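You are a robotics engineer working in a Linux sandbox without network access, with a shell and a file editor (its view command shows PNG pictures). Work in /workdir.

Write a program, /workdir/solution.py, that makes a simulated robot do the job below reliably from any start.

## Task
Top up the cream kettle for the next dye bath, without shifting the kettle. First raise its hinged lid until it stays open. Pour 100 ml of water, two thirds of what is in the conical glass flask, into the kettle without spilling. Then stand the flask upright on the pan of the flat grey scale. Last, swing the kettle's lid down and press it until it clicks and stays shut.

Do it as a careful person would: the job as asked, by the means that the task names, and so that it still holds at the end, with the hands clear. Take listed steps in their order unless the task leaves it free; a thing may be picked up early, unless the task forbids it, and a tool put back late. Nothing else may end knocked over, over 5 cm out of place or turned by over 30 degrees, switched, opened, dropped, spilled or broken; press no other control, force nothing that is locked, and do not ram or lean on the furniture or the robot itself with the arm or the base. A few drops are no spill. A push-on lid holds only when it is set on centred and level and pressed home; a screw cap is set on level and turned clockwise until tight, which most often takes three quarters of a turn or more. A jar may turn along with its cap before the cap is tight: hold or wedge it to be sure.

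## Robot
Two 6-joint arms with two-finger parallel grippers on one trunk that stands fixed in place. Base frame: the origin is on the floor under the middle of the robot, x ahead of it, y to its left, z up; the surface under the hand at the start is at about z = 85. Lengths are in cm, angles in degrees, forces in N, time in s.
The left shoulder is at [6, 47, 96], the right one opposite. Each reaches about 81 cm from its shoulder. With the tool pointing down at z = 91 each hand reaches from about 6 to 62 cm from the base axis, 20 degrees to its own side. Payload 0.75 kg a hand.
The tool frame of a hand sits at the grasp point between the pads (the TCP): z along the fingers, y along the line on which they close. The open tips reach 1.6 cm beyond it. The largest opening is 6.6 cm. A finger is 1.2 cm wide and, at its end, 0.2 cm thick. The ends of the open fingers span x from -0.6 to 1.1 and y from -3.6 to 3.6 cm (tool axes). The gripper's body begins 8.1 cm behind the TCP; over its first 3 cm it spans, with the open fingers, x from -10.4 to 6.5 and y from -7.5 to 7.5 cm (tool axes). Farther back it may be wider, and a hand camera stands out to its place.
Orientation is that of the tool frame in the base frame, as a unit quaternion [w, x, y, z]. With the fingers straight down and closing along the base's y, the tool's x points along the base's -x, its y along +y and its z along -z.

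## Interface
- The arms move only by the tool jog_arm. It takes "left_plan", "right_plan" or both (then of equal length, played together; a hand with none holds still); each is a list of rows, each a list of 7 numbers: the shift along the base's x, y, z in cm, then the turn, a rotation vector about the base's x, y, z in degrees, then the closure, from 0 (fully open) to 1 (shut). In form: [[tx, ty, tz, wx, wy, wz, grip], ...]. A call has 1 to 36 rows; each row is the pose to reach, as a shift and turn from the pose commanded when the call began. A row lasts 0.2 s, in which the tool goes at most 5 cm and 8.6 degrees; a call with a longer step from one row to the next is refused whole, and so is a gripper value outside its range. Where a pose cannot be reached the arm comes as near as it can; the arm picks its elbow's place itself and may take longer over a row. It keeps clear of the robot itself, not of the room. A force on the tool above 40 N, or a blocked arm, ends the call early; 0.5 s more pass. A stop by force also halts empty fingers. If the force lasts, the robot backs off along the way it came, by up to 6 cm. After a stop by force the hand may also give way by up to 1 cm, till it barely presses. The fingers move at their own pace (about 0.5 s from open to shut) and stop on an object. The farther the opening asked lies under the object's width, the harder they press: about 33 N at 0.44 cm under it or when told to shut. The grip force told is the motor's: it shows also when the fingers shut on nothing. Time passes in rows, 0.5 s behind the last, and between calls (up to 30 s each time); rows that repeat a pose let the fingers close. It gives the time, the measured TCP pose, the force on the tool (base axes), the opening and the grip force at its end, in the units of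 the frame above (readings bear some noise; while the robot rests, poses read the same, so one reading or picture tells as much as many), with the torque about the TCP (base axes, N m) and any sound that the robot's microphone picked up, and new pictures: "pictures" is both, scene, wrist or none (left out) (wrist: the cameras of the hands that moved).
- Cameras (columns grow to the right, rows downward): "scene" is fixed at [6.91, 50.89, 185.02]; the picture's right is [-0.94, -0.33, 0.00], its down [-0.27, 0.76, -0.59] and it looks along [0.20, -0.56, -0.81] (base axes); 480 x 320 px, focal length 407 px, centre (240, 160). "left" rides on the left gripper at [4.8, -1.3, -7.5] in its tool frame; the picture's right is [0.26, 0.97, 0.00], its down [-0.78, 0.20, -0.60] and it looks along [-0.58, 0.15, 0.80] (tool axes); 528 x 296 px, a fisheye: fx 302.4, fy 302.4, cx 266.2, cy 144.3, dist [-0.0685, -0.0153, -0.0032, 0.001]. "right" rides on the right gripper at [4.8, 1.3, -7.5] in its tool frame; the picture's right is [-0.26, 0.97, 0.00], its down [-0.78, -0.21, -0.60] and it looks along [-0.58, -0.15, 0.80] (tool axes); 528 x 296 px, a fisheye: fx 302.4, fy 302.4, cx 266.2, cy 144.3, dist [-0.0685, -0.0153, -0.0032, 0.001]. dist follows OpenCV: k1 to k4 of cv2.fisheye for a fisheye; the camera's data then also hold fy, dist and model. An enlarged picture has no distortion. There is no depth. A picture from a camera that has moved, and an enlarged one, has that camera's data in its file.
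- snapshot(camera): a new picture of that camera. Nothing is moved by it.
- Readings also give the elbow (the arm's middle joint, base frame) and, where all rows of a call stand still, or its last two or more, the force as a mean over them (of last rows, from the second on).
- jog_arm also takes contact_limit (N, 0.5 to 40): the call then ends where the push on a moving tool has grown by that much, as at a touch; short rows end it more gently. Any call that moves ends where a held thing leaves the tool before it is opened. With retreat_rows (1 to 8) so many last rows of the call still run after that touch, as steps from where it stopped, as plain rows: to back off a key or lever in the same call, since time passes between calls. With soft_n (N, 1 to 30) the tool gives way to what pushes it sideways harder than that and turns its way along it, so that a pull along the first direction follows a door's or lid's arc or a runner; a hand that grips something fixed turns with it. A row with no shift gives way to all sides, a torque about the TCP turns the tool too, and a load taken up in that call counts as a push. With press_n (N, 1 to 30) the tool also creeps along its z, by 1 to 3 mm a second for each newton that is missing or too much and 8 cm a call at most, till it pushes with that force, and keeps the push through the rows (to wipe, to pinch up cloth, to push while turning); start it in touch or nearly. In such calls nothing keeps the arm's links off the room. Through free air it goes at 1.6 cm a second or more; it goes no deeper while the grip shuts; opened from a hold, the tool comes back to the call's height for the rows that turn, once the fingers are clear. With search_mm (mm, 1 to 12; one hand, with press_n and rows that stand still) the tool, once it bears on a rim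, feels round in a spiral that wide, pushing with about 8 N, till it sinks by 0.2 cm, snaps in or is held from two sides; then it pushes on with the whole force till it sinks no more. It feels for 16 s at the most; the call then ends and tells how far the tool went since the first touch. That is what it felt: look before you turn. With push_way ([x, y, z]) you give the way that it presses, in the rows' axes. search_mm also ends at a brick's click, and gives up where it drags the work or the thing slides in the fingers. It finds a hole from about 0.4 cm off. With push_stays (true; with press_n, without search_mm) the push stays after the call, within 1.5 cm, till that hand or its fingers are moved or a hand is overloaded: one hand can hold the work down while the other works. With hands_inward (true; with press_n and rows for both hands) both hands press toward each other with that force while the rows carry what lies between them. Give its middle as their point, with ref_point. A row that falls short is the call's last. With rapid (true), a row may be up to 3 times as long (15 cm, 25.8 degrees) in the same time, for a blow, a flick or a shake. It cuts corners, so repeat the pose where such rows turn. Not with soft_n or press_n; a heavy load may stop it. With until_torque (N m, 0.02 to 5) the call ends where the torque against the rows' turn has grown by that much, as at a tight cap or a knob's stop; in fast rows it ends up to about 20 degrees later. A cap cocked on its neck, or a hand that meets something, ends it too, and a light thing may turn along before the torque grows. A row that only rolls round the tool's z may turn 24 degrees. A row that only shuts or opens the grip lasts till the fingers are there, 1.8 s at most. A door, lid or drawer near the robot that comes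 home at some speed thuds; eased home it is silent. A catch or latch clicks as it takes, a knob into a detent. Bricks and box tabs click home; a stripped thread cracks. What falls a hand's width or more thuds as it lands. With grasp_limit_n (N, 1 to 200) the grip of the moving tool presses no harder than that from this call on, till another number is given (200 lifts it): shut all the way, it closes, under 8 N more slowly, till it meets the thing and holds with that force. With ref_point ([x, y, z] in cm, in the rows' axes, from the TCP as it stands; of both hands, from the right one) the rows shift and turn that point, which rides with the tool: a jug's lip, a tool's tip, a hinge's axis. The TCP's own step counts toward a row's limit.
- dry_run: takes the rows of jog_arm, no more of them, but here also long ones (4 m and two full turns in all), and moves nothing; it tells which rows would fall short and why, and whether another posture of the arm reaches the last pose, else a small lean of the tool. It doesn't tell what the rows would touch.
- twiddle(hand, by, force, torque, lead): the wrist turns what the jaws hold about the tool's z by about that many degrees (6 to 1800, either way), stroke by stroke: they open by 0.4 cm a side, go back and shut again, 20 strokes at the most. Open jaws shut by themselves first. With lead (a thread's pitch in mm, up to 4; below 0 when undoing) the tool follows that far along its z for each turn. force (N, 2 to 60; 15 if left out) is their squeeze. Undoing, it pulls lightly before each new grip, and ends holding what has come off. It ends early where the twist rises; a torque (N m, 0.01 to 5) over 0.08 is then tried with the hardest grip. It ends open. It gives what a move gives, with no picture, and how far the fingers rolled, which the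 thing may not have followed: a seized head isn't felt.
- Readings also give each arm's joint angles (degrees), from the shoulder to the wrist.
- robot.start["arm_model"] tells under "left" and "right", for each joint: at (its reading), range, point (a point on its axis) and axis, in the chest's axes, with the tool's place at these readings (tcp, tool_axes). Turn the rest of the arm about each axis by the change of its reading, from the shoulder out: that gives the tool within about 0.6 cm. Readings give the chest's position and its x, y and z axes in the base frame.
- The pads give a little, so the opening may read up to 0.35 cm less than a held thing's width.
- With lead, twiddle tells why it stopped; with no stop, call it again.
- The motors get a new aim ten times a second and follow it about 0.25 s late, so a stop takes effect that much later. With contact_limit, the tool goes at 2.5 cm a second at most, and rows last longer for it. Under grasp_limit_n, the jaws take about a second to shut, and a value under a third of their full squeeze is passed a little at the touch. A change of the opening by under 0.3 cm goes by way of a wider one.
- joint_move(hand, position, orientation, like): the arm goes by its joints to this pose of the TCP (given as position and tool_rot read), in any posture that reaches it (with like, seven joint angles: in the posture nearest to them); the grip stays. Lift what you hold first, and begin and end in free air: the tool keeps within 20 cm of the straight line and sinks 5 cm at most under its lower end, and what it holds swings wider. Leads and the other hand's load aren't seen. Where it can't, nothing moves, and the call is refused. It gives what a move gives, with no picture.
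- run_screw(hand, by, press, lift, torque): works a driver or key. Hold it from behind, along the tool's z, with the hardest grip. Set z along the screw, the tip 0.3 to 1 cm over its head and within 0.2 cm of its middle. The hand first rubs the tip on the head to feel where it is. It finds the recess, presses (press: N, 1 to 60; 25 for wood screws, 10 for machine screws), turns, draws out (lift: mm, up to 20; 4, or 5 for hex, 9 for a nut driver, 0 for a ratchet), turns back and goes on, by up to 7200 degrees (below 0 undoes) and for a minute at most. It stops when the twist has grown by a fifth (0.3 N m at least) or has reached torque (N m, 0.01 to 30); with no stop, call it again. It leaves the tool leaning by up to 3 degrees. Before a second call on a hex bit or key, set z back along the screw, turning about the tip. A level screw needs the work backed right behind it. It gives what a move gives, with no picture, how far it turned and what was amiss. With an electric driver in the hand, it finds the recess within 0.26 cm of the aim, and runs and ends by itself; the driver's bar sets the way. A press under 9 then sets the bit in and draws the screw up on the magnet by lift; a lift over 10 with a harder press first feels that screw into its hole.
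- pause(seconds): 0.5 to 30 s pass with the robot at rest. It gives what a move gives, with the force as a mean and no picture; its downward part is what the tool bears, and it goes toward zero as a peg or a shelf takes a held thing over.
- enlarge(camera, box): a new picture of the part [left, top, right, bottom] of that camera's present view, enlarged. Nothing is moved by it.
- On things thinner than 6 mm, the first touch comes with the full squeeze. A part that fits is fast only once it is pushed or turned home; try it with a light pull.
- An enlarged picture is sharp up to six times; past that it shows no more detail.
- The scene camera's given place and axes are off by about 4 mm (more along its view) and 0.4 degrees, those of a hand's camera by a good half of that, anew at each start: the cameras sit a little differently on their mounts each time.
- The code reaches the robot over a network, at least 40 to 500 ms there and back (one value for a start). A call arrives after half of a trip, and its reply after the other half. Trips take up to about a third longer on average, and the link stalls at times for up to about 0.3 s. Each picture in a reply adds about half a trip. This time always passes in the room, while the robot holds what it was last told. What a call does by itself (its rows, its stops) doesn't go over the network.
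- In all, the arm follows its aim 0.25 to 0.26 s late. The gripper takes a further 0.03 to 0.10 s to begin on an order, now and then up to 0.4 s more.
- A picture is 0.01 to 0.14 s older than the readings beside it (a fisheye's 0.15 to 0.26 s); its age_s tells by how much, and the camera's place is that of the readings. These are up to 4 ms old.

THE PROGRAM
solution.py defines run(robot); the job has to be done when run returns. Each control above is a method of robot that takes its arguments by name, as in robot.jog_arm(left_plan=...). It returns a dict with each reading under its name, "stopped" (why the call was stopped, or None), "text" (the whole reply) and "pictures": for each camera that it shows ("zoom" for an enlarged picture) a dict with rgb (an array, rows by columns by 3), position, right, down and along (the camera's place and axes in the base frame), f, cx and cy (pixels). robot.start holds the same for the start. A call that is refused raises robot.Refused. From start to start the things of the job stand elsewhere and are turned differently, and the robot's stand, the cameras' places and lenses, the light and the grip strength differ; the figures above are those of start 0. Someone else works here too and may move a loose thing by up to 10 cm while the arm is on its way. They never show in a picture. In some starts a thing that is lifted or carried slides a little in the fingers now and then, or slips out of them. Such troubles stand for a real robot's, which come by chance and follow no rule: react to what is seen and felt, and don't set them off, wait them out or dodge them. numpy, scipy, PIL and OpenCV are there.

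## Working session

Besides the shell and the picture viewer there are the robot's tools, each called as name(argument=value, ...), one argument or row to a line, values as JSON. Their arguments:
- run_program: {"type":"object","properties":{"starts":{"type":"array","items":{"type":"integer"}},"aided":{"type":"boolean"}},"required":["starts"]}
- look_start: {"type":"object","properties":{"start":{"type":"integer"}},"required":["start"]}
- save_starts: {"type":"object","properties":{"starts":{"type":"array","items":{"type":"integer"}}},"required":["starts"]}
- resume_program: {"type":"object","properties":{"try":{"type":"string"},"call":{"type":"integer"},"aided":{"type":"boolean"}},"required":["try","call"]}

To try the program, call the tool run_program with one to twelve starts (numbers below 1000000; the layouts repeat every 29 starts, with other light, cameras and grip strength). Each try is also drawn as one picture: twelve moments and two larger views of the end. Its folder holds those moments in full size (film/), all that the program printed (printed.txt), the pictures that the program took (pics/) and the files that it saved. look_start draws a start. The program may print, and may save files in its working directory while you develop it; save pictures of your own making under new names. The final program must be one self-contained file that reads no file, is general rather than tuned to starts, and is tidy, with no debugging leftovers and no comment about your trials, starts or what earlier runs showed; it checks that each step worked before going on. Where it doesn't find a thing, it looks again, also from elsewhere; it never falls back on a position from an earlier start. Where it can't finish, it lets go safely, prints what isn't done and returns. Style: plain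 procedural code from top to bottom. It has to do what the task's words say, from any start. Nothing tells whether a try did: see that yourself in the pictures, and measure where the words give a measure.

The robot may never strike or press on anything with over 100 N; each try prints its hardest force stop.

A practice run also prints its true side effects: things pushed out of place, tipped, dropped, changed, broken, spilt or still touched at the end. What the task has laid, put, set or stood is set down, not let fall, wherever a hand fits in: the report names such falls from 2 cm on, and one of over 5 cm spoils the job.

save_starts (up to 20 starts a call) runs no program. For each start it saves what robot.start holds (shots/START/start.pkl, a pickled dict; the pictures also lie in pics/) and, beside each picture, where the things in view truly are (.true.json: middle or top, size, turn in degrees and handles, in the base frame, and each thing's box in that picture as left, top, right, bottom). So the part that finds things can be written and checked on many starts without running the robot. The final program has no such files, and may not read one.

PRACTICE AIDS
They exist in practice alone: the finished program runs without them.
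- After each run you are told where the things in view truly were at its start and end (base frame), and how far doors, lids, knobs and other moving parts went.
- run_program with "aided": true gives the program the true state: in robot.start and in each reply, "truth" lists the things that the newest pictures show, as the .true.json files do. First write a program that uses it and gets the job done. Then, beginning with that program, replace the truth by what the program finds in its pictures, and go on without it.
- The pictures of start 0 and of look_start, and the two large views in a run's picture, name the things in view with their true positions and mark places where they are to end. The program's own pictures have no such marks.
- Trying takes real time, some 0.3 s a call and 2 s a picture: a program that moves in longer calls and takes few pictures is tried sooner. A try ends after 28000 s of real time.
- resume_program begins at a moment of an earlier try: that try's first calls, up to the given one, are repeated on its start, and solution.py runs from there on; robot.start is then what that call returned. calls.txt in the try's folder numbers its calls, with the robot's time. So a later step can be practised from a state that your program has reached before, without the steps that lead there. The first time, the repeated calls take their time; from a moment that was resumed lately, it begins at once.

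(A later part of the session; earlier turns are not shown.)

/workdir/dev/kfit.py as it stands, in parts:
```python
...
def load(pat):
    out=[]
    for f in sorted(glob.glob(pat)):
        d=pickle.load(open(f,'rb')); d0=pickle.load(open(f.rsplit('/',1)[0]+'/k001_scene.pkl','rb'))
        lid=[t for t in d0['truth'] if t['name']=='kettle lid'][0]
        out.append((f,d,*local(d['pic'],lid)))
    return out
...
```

```bash
cd /workdir; cat dev/kcal.py; cat dev/ffit.py; cat dev/plan.py; cat dev/e4.py
```

```text
from kfit import *
from scipy.spatial import cKDTree
K.update(pickle.load(open('K.pkl','rb')))
if len(sys.argv)>1: K.update(zk0=21.55,zk1=22.45,kx=1.55,d1=0.3,d2=0.9)
def torques(h,q):
    p,R,e,w=fk(h,q); R0=Rz(q[0]); R2=R0@Ry(q[1]-90+q[2]); R4=R2@Rx(q[3])
    ax=[UP,R0[:,1],R0[:,1],R2[:,0],R4[:,1],R[:,2]]; at=[SH[h],SH[h],e,w,w,w]
    ms=[((SH[h]+e)/2+(e-SH[h])*0.15,0.8,1),((e+w)/2-(w-e)*0.05,0.75,2),(w+R[:,2]*4.5,0.25,4),(w+R[:,2]*10-R[:,0]*1.5,0.55,5)]
    return np.array([sum(np.cross(c-at[j],-UP*m*9.8/100)@ax[j] for c,m,k in ms if k>=j) for j in range(6)])
def campose(d,x,mode):
    h='left'; o=d['o']; q=from_read(h,o[h+'_joint angles']); t=d.setdefault('tau',torques(h,q)) if 'tau' not in d else d['tau']
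    dq=x[:6]+x[12:18]*t*(mode>0)+x[18:24]*np.tanh(t/0.03)*(mode>1)
    p0,R0=fk(h,q)[:2]; p1,R1=fk(h,q+dq)[:2]; M=R1@R0.T
    pic=d['pic']; B=np.column_stack([pic[k] for k in('right','down','along')])
    return p1+M@(pic['position']-p0)+R1@x[6:9],M@B@rot(x[9:12])
def setcam(pic,c,B,R,o):
    q=dict(pic); q['position']=(c-o)@R; B=R.T@B
    q['right'],q['down'],q['along']=B.T; return q
def keepmask(d,p,uv,X):
    m=visible(K,X,p['position'])&inview(p,uv)
    if p.get('model'): m&=~behind_fingers(d['pic'],uv,d['o'],'left')
    return m
def matches(d,p,reach):
    X,T,lab=edges(K,p['position']); uv,n=normals(p,X,T); m=keepmask(d,p,uv,X); X,uv,n,lab=X[m],uv[m],n[m],lab[m]
    off,w=match(p,uv,n,reach); return X,n,uv+n*off[:,None],w,lab
SIG=np.r_[np.full(6,3.),np.full(3,.25),np.full(3,.3),np.full(6,.5),np.full(6,.5)]
ALL=[]
for run in sorted(glob.glob('/workdir/runs/008_start*')):
    D=load(run+'/k*leftK.pkl'); st=[]
    for f,d,pic,R,o in D:
        X,T,_=edges(K,pic['position']); m=visible(K,X,pic['position']); st.append(coarse(pic,X[m],T[m],45,np.arange(-8,9,2)))
    x=np.zeros(24)
    for mode,reaches in ((0,(8,8,5,3)),(1,(3,2.5)),(2,(2.5,2.5))):
        for reach in reaches:
            M=[matches(D[i][1],st[i],reach) for i in range(len(D))]
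            def f_(x): return np.concatenate([w*((project(setcam(pic,*campose(d,x,mode),R,o),X)-tg)*n).sum(1) for (f,d,pic,R,o),(X,n,tg,w,lab) in zip(D,M)]+[x/SIG])
            x=least_squares(f_,x,loss='soft_l1' if reach>5 else 'cauchy',f_scale=max(0.7,reach/4),max_nfev=12).x
            st=[setcam(pic,*campose(d,x,mode),R,o) for f,d,pic,R,o in D]
        E=[];fr=[]
        for (f,d,pic,R,o),p0 in zip(D,st):
            p=p0
            for reach in (5,3,2.5):
                X,n,tg,w,lab=matches(d,p,reach)
                e=least_squares(lambda e: np.r_[w*((project(moved(p,e),X)-tg)*n).sum(1),(moved(p,e)['position']-p0['position'])*3,e[3:]],np.zeros(6),loss='cauchy',f_scale=0.7).x; p=moved(p,e)
            kn=np.array([-1.5,0,22]); B0=np.column_stack([p0[k] for k in('right','down','along')]);B1=np.column_stack([p[k] for k in('right','down','along')])
            E.append(np.r_[R@(B0@B1.T@(kn-p['position'])+p0['position']-kn),rotvec(B1@B0.T)]); fr.append(p)
        E=np.array(E); print(run[-7:],mode,'x',x.round(2)[:12+6*mode].tolist(),'\n   knob err rms',np.sqrt((E**2).mean(0)).round(2),'max',np.abs(E).max(0).round(2))
    ALL+=[(d,p) for (f,d,pic,R,o),p in zip(D,fr)]
pickle.dump(ALL,open('/tmp/all.pkl','wb'))
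keys=list(K)
for it in range(6):
    A=np.eye(len(keys))*3; b=np.zeros(len(keys))
    for i,(d,p) in enumerate(ALL):
        X,n,tg,w,lab=matches(d,p,3.5 if it<3 else 2.5); sig=np.array([.15,.15,.15,.3,.3,.3])
        p=moved(p,least_squares(lambda e: np.r_[w*((project(moved(p,e),X)-tg)*n).sum(1),e/sig],np.zeros(6),loss='cauchy',f_scale=0.7,max_nfev=4).x); ALL[i]=(d,p)
        def res(K):
            X2,T2,l2=edges(K,p['position']); u2,n2=normals(p,X2,T2)
            j=cKDTree(np.c_[u2,l2*1000]).query(np.c_[tg,lab*1000])[1]
            return ((u2[j]-tg)*n2[j]).sum(1)*np.sign((n2[j]*n).sum(1))
        r=res(K); W=w/np.sqrt(1+(r/0.8)**2)
        J=np.column_stack([np.clip((res({**K,k:K[k]+0.04})-r)/0.04,-60,60) for k in keys])*W[:,None]
        Jp=np.column_stack([((project(moved(p,e*1e-3),X)-project(p,X))*n).sum(1)/1e-3 for e in np.eye(6)])*W[:,None]
        H=np.linalg.inv(Jp.T@Jp+np.diag(4/sig**2)); A+=J.T@J-J.T@Jp@H@Jp.T@J; b+=J.T@(W*r)
    A[keys.index('zl'),keys.index('zl')]+=1e6
    for k,v in zip(keys,-np.linalg.solve(A,b)): K[k]+=float(np.clip(v*1.5,-0.3,0.3))
print({k:round(v,2) for k,v in K.items()}); pickle.dump(K,open('K.pkl','wb'))
from kfit import *
from scipy.spatial import cKDTree
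F=dict(rb=4.2,zb=0.4,rn=1.7,zn=11.,rr=1.95,zr=14.35,wb=4.05,wz=0.3,wl=4.0,wr=3.3)
def fedges(F,eye):
    g=type('F',(),F); out=[]
    out.append(resample(rings([(g.wr,g.wl)]),0.3,True))
    X,T=outline(rings([(g.wb,g.wz),(g.wr,g.wl)]),eye,0.3); m=X[:,2]<g.wl-0.3; out.append((X[m],T[m]))
    X,T=outline(rings([(g.rb,g.zb),(g.rn,g.zn)]),eye,0.3); m=(X[:,2]>g.wl+0.5)&(X[:,2]<g.zn-0.3); out.append((X[m],T[m]))
    X,T=outline(rings([(g.rn,g.zn),(g.rn,14)]),eye,0.3); m=(X[:,2]>g.zn+0.2)&(X[:,2]<13.5); out.append((X[m],T[m]))
    out.append(outline(rings([(g.rr-.1,g.zr-.15),(g.rr,g.zr),(g.rr-.1,g.zr+.15)]),eye,0.25))
    return np.concatenate([o[0] for o in out]),np.concatenate([o[1] for o in out]),np.concatenate([np.full(len(o[0]),i) for i,o in enumerate(out)])
S=dict(a=10.5,b=7.5,r=1.5,z=1.8,d0=-9.7,d1=-7.2,dw=2.6,bx=-8.6,by=-5.5,br=0.75)
def sedges(S,eye):
    g=type('S',(),S); out=[]; t=np.radians(np.arange(0,91,10))
    P=np.concatenate([np.column_stack([sx*(g.a-g.r)+g.r*np.cos(t+k*np.pi/2),sy*(g.b-g.r)+g.r*np.sin(t+k*np.pi/2),np.full(10,g.z)]) for k,(sx,sy) in enumerate([(1,1),(-1,1),(-1,-1),(1,-1)])])
    out.append(resample(P,0.6,True))
    out.append(resample(np.array([[g.d0,-g.dw,g.z],[g.d1,-g.dw,g.z],[g.d1,g.dw,g.z],[g.d0,g.dw,g.z]]),0.4,True))
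    out.append(resample(rings([(g.br,g.z+0.15)])+[g.bx,g.by,0],0.4,True))
    return np.concatenate([o[0] for o in out]),np.concatenate([o[1] for o in out]),np.concatenate([np.full(len(o[0]),i) for i,o in enumerate(out)])
def go(P,fe,pat,name,key,off,fix):
    st=[]
    for f in sorted(glob.glob(pat)):
        if name=='conical flask' and 'start2/' in f: continue
        d=pickle.load(open(f,'rb')); t=[t for t in d['truth'] if t['name']==name][0]; pic=dict(d['pic']); pic['position']=pic['position']-[t[key][0]+off,t[key][1],85]
        X,T,_=fe(P,pic['position']); st.append(coarse(pic,X,T,45,[0]))
    keys=list(P)
    for reach in [10,10,8,6,5,4,3,3,2.5,2.5]:
        A=np.eye(len(keys))*3; b=np.zeros(len(keys)); sig=np.array([.1,.1,.1,.4,.4,.2])
        for i,p in enumerate(st):
            X,T,lab=fe(P,p['position']); uv,n=normals(p,X,T); off_,w=match(p,uv,n,reach); tg=uv+n*off_[:,None]
            p=st[i]=moved(p,least_squares(lambda e: np.r_[w*((project(moved(p,e),X)-tg)*n).sum(1),e/sig*3],np.zeros(6),loss='cauchy',f_scale=reach/4).x)
            def res(P):
                X2,T2,l2=fe(P,p['position']); u2,n2=normals(p,X2,T2); j=cKDTree(np.c_[u2,l2*1000]).query(np.c_[tg,lab*1000])[1]
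                return ((u2[j]-tg)*n2[j]).sum(1)*np.sign((n2[j]*n).sum(1))
            r=res(P); W=w/np.sqrt(1+(r/(reach/4))**2)
            J=np.column_stack([np.clip((res({**P,k:P[k]+0.04})-r)/0.04,-60,60) for k in keys])*W[:,None]
            Jp=np.column_stack([((project(moved(p,e*1e-3),X)-project(p,X))*n).sum(1)/1e-3 for e in np.eye(6)])*W[:,None]
            H=np.linalg.inv(Jp.T@Jp+np.diag(9/sig**2)); A+=J.T@J-J.T@Jp@H@Jp.T@J; b+=J.T@(W*r)
        for k in fix: A[keys.index(k),keys.index(k)]+=1e7
        for k,v in zip(keys,-np.linalg.solve(A,b)): P[k]+=float(np.clip(v*1.3,-0.3,0.3))
    print({k:round(v,2) for k,v in P.items()})
    return [(draw(p,fe(P,p['position'])[0],3),'') for p in st]
a=go(F,fedges,'/workdir/runs/007*/k004*.pkl','conical flask','centre',0,['zr','zb'])
b=go(S,sedges,'/workdir/runs/007*/k005*.pkl','yarn scale pan','top',-1.8,['z'])
mont([(a[1][0][:,300:1140],''),(a[4][0][:,300:1140],''),(b[1][0][:,240:1200],'')],3,660)
d=pickle.load(open('/workdir/shots/0/start.pkl','rb'))
for h,pts in (('left',[(178,63,-3.3),(178,90,-3.3),(97,296,-3.3),(363,108,3.3),(355,125,3.3),(377,296,3.3)]),):
    pic=d['pictures'][h]; p,R=pose_of(d,h)
    for u,v,y in pts: print(least_squares(lambda x: project(pic,p+R@[x[0],y,x[1]])-[u,v],[0,0]).x.round(2),end=' ')
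from lib import *
TABLE=85.
def hand_balls(h,gap):
    s=1 if h=='left' else -1; g=gap/2
    B=[]
    for y in (1,-1):
        B+=[[0,y*(g+0.5),-1.2,0.7],[0,y*(g+0.8),-2.8,1.1],[0,y*(g+1.3),-4.6,1.6],[0,y*(g+1.6),-6.8,1.9]]
        B+=[[0,y*5.3,-9.8,2.5],[0,y*2.6,-9.8,2.8]]
    B+=[[5.3,-1.3*s,-8.2,1.5],[3.5,0,-9.8,1.8],[-4.5,0,-10.5,2.2],[-7.8,0,-10.4,3.1],[0,0,-13.5,3.5],[0,0,-17,3.5],[0,0,-20,4]]
    return np.array(B,float)
def arm_balls(h,q,gap):
    p,R,e,w=fk(h,q); B=hand_balls(h,gap)
    return np.vstack([p+B[:,:3]@R.T,w+(e-w)*np.linspace(0.15,1,6)[:,None]]),np.r_[B[:,3],np.full(6,4.)]
def kettle_dist(X,K,a):
    """K = x,y,yaw ; a lid angle"""
    P=(X-[K[0],K[1],TABLE])@Rz(K[2]); r=np.hypot(P[:,0],P[:,1]); z=P[:,2]
    def box(u,v): return np.hypot(np.maximum(u,0),np.maximum(v,0))+np.minimum(np.maximum(u,v),0)
    d=box(r-np.interp(z,[3,19.6],[7.9,6]),z-19.6)
    d=np.minimum(d,np.linalg.norm(np.column_stack([np.maximum(np.abs(P[:,0]-9)-3.5,0),P[:,1],np.maximum(z-17.8,0)]),axis=1)-1.2)
    d=np.minimum(d,np.linalg.norm(P-[-6.3,0,18],axis=1)-2.2)
    L=(P-[5.8,0,19.9])@Ry(a)+[5.8,0,0]; r=np.hypot(L[:,0],L[:,1])
    d=np.minimum(d,box(np.maximum(r-5.9,-4.4-L[:,0]),np.maximum(-0.3-L[:,2],L[:,2]-np.interp(r,[2,5.9],[1.0,0.3]))))
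    return d
def lid_pose(K,a,az,tilt,flip,short=0.7):
    z=-(np.cos(np.radians(tilt))*UP+np.sin(np.radians(tilt))*head(az)); y=flip*head(az+90)
    R=np.column_stack([np.cross(y,z),y,z]); p=np.array([-7.3,0,2.2])-short*z
    M=Rz(K[2]); return np.array([K[0],K[1],TABLE])+M@(np.array([5.8,0,19.9])+Ry(a)@p),M@Ry(a)@R
def follow(h,poses,q0=None):
    out=[]
    for b in (0,1):
        qs=[]
        for p,R in poses:
            c=ik(h,p,R)
            if not c: return []
            q=c[b] if not qs else min(c,key=lambda q:np.abs((q-qs[-1]+180)%360-180).sum())
            if qs: q=qs[-1]+(q-qs[-1]+180)%360-180
            qs.append(q)
        out.append(np.array(qs))
    return out
if __name__=='__main__':
    import json
    for s in range(29):
        T={t['name']:t for t in json.load(open(f'../shots/{s}/pics/000_scene.true.json'))['things']}
        c=T['kettle lid']['centre']; K=(c[0],c[1],T['kettle']['yaw']); line=f'{s} {K} '
        for h in ('left','right'):
          for piv in ((0,),(-35,0,35)):
            best=None
            for az in range(-180,180,15):
              for t0 in (15,30,45,60,72):
                for dp in piv:
                  if abs(t0+dp)>75: continue
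                  for flip in (1,-1):
                    A=np.linspace(0,82,6); poses=[lid_pose(K,a,az,t0+dp*a/82,flip) for a in A]
                    if max(np.linalg.norm(p-R[:,2]*L3-SH[h]) for p,R in poses)>59: continue
                    for qs in follow(h,poses):
                        m=min(margin(q) for q in qs)
                        if m<6 or qs[:,2].min()<20: continue
                        cl=min((kettle_dist(X,K,a)-r).min() for a,q in zip(A,qs) for X,r in [[v[[2,3,4,5,8,9,10,11,12,13,14,15,16,17,18,19,20]] for v in arm_balls(h,q,5)]])
                        if cl<0.8: continue
                        cost=np.abs(np.diff(qs,axis=0)).sum(0)@[1,1,1,1,1,0.5]
                        if best is None or cost<best[0]: best=(round(cost),az,t0,dp,flip,round(m),round(cl,1))
            line+=f' | {h[0]} {best and " ".join(map(str,best))}'
        print(line,flush=True)
def aim(h,cam,at,roll=0):
    s=1 if h=='left' else -1
    C=np.column_stack([[0.26*s,0.97,0],[-0.78,0.2*s,-0.6],[-0.58,0.15*s,0.8]]); C=Rot.from_matrix(C).as_matrix()
    a=unit(at-cam); r=unit(np.cross(a,UP)); W=np.column_stack([r,np.cross(a,r),a])@Rz(roll)
    R=W@C.T
    return cam-R@np.array([4.8,-1.3*s,-7.5]),R
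def run(robot):
    b=Bot(robot); T={t['name']:t for t in robot.start['truth']}
    c=np.array(T['kettle lid']['centre']); K=(c[0],c[1],T['kettle']['yaw'])
    b.keep(robot.start,'scene','scene'); rng=np.random.default_rng(1); log=open('log.txt','w')
    A=np.degrees(np.arctan2(47-c[1],6-c[0])); n=0; h='left'
    while n<24:
        az,el,d,roll=A+rng.uniform(-70,70),rng.uniform(15,70),rng.uniform(19,26),rng.uniform(-180,180)
        p,R=aim(h,c+d*(np.cos(np.radians(el))*head(az)+np.sin(np.radians(el))*UP),c-UP*5,roll)
        qs=[q for q in ik(h,p,R) if margin(q)>6 and 25<q[2]<140]
        if not qs: continue
        q0=b.q(h); q=min(qs,key=lambda q:np.abs(q-q0).sum())
        if np.abs(q-q0)[3:].max()>130: continue
        Q=q0+(q-q0)*np.linspace(0,1,2+int(np.abs(q-q0).max()/5))[1:,None]
        if min(min((kettle_dist(X,K,0)-r).min(),(X[:,2]-r).min()-95) for q_ in Q for X,r in [arm_balls(h,q_,6.6)])<3: continue
        b.path(h,[fk(h,q_)[:2] for q_ in Q],step=4,turn=8); b.upd(robot.pause(seconds=0.5)); n+=1
        print(q.round(),(b.q(h)-q).round(1),(b.pose(h)[0]-p).round(2),b.o['t'],file=log); b.snap(h,'K')
```

View /workdir/start0/pics/000_scene.png

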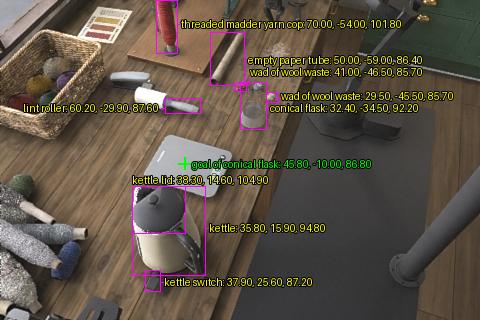

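```bash
cd /workdir; cat dev/mont.py; python3 -c "
import pickle;print(pickle.load(open('dev/K.pkl','rb')))
import json
T=json.load(open('shots/0/pics/000_scene.true.json'))
for t in T['things']: print(t)
"; cat tab.py; ls runs/008_start2 | head -50
```

```text
import sys,glob,pickle,numpy as np
from PIL import Image,ImageDraw
def mont(fs,cols=3,w=640,out='/workdir/pics/a.png'):
    ims=[]
    for f in fs:
        if isinstance(f,str):
            im=Image.fromarray(pickle.load(open(f,'rb'))['pic']['rgb']) if f.endswith('pkl') else Image.open(f).convert('RGB'); lab='/'.join(f.split('/')[-3:])[-40:]
        else: im=Image.fromarray(f[0]); lab=f[1]
        im=im.resize((w,int(w*im.size[1]/im.size[0])),Image.LANCZOS); ImageDraw.Draw(im).text((3,3),lab,fill=(255,255,0)); ims.append(im)
    h=max(i.size[1] for i in ims); M=Image.new('RGB',(w*cols,h*((len(ims)+cols-1)//cols)))
    for i,im in enumerate(ims): M.paste(im,((i%cols)*w,(i//cols)*h))
    M.save(out)
if __name__=='__main__':
    mont(sys.argv[3:],int(sys.argv[1]),int(sys.argv[2]))
{'rb': 7.932169892720015, 'zb': 1.216092431852403, 'rm': 7.906640677625447, 'zm': 2.7225758093328465, 'r2': 7.1278231424913825, 'rt': 5.9719904009519755, 'zt': 19.50844599605477, 'rl': 5.928408167130275, 'zl': 19.902617561443694, 'd1': 0.011416641398630058, 'd2': 0.8224461626530916, 'cut': 4.325696855153085, 'rk': 1.1534635303513505, 'zk0': 21.65321566007831, 'zk1': 22.465048340068783, 'rs': 8.127335539927717, 'zs': 19.472432381993276, 'ws': 17.77789695655872, 'hx': 12.585238792699927, 'hz1': 18.065515942160236, 'hz2': 15.567320644601805, 'hz3': 5.851912421418994, 'hz4': 4.004506309840488, 'hr': 1.1298877021417615, 'kx': 1.2911827247099208, 'kb': 0.15597192095249784, 'sb': 6.230921364800282, 'hb': 0.34693696529978113, 'hw': 1.9039235636188185}
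{'name': 'kettle lid', 'centre': [38.3, 14.6, 104.9], 'handles': [[39.8, 13.9, 107.2]], 'moves': 'turns', 'axis': [-0.44, -0.9, 0.0], 'pivot': [33.1, 17.2, 104.9], 'now': -0.0, 'shut_open': [0.0, 82.0], 'box': [132, 186, 185, 233]}
{'name': 'conical flask', 'centre': [32.4, -34.5, 92.2], 'size': [8.4, 8.4, 14.5], 'yaw': 39.0, 'tilt': 0, 'foot_top_z': [85.0, 99.5], 'box': [240, 82, 266, 129]}
{'name': 'kettle', 'centre': [35.8, 15.9, 94.8], 'size': [21.9, 15.6, 19.6], 'yaw': 154.0, 'tilt': 0, 'foot_top_z': [85.0, 104.6], 'handles': [[27.4, 20.0, 96.3]], 'box': [132, 186, 205, 275]}
{'name': 'yarn scale pan', 'top': [45.8, -10.0, 86.8], 'size': [14.6, 14.0], 'yaw': -90.0}
{'name': 'wad of wool waste', 'centre': [29.5, -45.5, 85.7], 'size': [3.2, 3.2, 1.4], 'yaw': 10.0, 'tilt': 0, 'foot_top_z': [85.0, 86.4], 'box': [266, 92, 277, 102]}
{'name': 'wad of wool waste', 'centre': [35.0, -48.5, 85.7], 'size': [3.2, 3.2, 1.4], 'yaw': -40.0, 'tilt': 0, 'foot_top_z': [85.0, 86.4]}
{'name': 'wad of wool waste', 'centre': [41.0, -46.5, 85.7], 'size': [3.2, 3.2, 1.4], 'yaw': -90.0, 'tilt': 0, 'foot_top_z': [85.0, 86.4], 'box': [235, 83, 246, 91]}
{'name': 'kettle switch', 'centre': [37.9, 25.6, 87.2], 'handles': [[37.9, 26.1, 87.6]], 'moves': 'turns', 'axis': [-1.0, -0.06, 0.0], 'pivot': [38.1, 21.7, 87.2], 'now': -0.0, 'shut_open': [0.0, 14.0], 'box': [145, 270, 160, 291]}
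{'name': 'empty paper tube', 'centre': [50.0, -59.0, 86.4], 'size': [3.0, 3.0, 28.0], 'yaw': 90.0, 'tilt': 90, 'foot_top_z': [84.8, 88.0], 'box': [210, 32, 244, 85]}
{'name': 'lint roller', 'centre': [60.2, -29.9, 87.6], 'size': [22.0, 2.9, 2.9], 'yaw': 0.0, 'tilt': 9, 'foot_top_z': [85.9, 89.2], 'handles': [[54.5, -29.9, 87.6]], 'box': [165, 98, 200, 113]}
{'name': 'yarn scale tare button', 'centre': [35.4, -15.5, 86.9], 'handles': [[35.4, -15.5, 87.1]], 'moves': 'slides', 'axis': [0.0, 0.0, -1.0], 'now': -0.0, 'shut_open': [0.0, 0.2]}
{'name': 'threaded madder yarn cop', 'centre': [70.0, -54.0, 101.8], 'size': [5.1, 5.1, 28.0], 'yaw': -90.0, 'tilt': 0, 'foot_top_z': [87.8, 115.8], 'box': [156, 0, 177, 53]}
import json,pickle,numpy as np
for s in range(40):
    T={}
    for c in ['scene','left','right']:
        for t in json.load(open(f'shots/{s}/pics/000_{c}.true.json'))['things']:
            T.setdefault(t['name'],t)
    d=pickle.load(open(f'shots/{s}/start.pkl','rb'))
    k=T.get('kettle');l=T.get('kettle lid');f=T.get('conical flask');p=T.get('yarn scale pan');sw=T.get('kettle switch')
    print(s,'K',k['centre'],k['size'],k['yaw'],'L',l['centre'],l['handles'][0],l['pivot'],l['shut_open'][1],'F',f['centre'],f['size'],'P',p and (p['top'],p['size'],p['yaw']),'SW',sw and sw['centre'])
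print()
for s in range(40):
    d=pickle.load(open(f'shots/{s}/start.pkl','rb'))
    T={}
    for c in ['scene','left','right']:
        for t in json.load(open(f'shots/{s}/pics/000_{c}.true.json'))['things']:
            T.setdefault(t['name'],t)
    p=d['pictures']['scene']
    print(s,p['position'],p['along'],p['f'],d['chest position'],d['left_position'],d['right_position'],sorted(set(T)-{'kettle','kettle lid','conical flask','yarn scale pan','kettle switch'}))
calls.txt
film
film.png
k001_scene.pkl
k002_leftK.pkl
k003_leftK.pkl
k004_leftK.pkl
k005_leftK.pkl
k006_leftK.pkl
k007_leftK.pkl
k008_leftK.pkl
k009_leftK.pkl
k010_leftK.pkl
k011_leftK.pkl
k012_leftK.pkl
k013_leftK.pkl
k014_leftK.pkl
k015_leftK.pkl
k016_leftK.pkl
k017_leftK.pkl
k018_leftK.pkl
k019_leftK.pkl
k020_leftK.pkl
k021_leftK.pkl
k022_leftK.pkl
k023_leftK.pkl
k024_leftK.pkl
k025_leftK.pkl
log.txt
pics
printed.txt
solution.py
```

```bash
cd /workdir; python3 - <<'E'
import pickle,numpy as np,json
for s in range(0,40,3):
    d=pickle.load(open(f'shots/{s}/start.pkl','rb')); p=d['pictures']['scene']
    print(s,np.round(p['position']),np.round(p['along'],2),round(p['f']),d['chest position'],d['left_position'],d['right_position'])
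E
python3 dev/mont.py 4 480 $(for s in 1 2 3 5 8 13 16 17 19 20 21 27; do echo shots/$s/pics/000_scene.png; done)
```

```text
0 [  7.  51. 185.] [ 0.2  -0.56 -0.81] 407 [-0.0, 0.02, 96.01] [30.03, 47.03, 115.8] [30.01, -47.09, 115.85]
3 [ 86.  16. 183.] [-0.61 -0.14 -0.78] 367 [-0.0, -0.01, 95.99] [30.05, 46.98, 115.81] [30.05, -47.03, 115.82]
6 [ 89.  31. 172.] [-0.69 -0.28 -0.67] 385 [-0.01, 0.01, 95.99] [30.03, 46.95, 115.78] [30.02, -46.98, 115.82]
9 [ 91.  56. 158.] [-0.68 -0.52 -0.52] 440 [0.0, -0.0, 95.99] [30.03, 47.05, 115.8] [30.07, -47.01, 115.85]
12 [ 98.  37. 161.] [-0.77 -0.33 -0.54] 393 [-0.01, 0.0, 96.01] [30.04, 47.0, 115.83] [30.06, -46.94, 115.81]
15 [ 83.  53. 171.] [-0.53 -0.57 -0.62] 440 [0.01, -0.0, 96.0] [30.07, 47.03, 115.8] [30.04, -47.0, 115.84]
18 [  8.  66. 170.] [ 0.23 -0.66 -0.71] 363 [-0.01, -0.0, 95.98] [30.02, 47.05, 115.77] [30.04, -46.98, 115.84]
21 [105. -16. 163.] [-0.79  0.13 -0.6 ] 360 [0.01, -0.01, 96.01] [30.04, 47.01, 115.83] [30.07, -46.97, 115.81]
24 [ 20.  57. 183.] [ 0.04 -0.63 -0.78] 423 [-0.01, -0.01, 96.0] [30.04, 47.04, 115.82] [30.09, -47.0, 115.82]
27 [ 99.   4. 178.] [-0.68 -0.03 -0.73] 379 [-0.0, -0.01, 96.0] [30.06, 47.02, 115.77] [30.02, -46.96, 115.85]
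30 [108.   4. 163.] [-0.81 -0.03 -0.58] 373 [0.02, 0.03, 95.99] [30.04, 46.98, 115.77] [30.03, -47.0, 115.83]
33 [ 98.  30. 168.] [-0.75 -0.28 -0.61] 378 [0.01, 0.01, 96.0] [30.05, 47.04, 115.83] [30.06, -47.02, 115.82]
36 [ 93.  49. 162.] [-0.71 -0.43 -0.55] 435 [-0.01, 0.01, 95.99] [30.03, 46.98, 115.79] [30.03, -46.97, 115.81]
39 [109.   9. 158.] [-0.84 -0.08 -0.54] 367 [-0.0, -0.01, 96.01] [30.09, 46.97, 115.82] [30.08, -46.97, 115.83]
```

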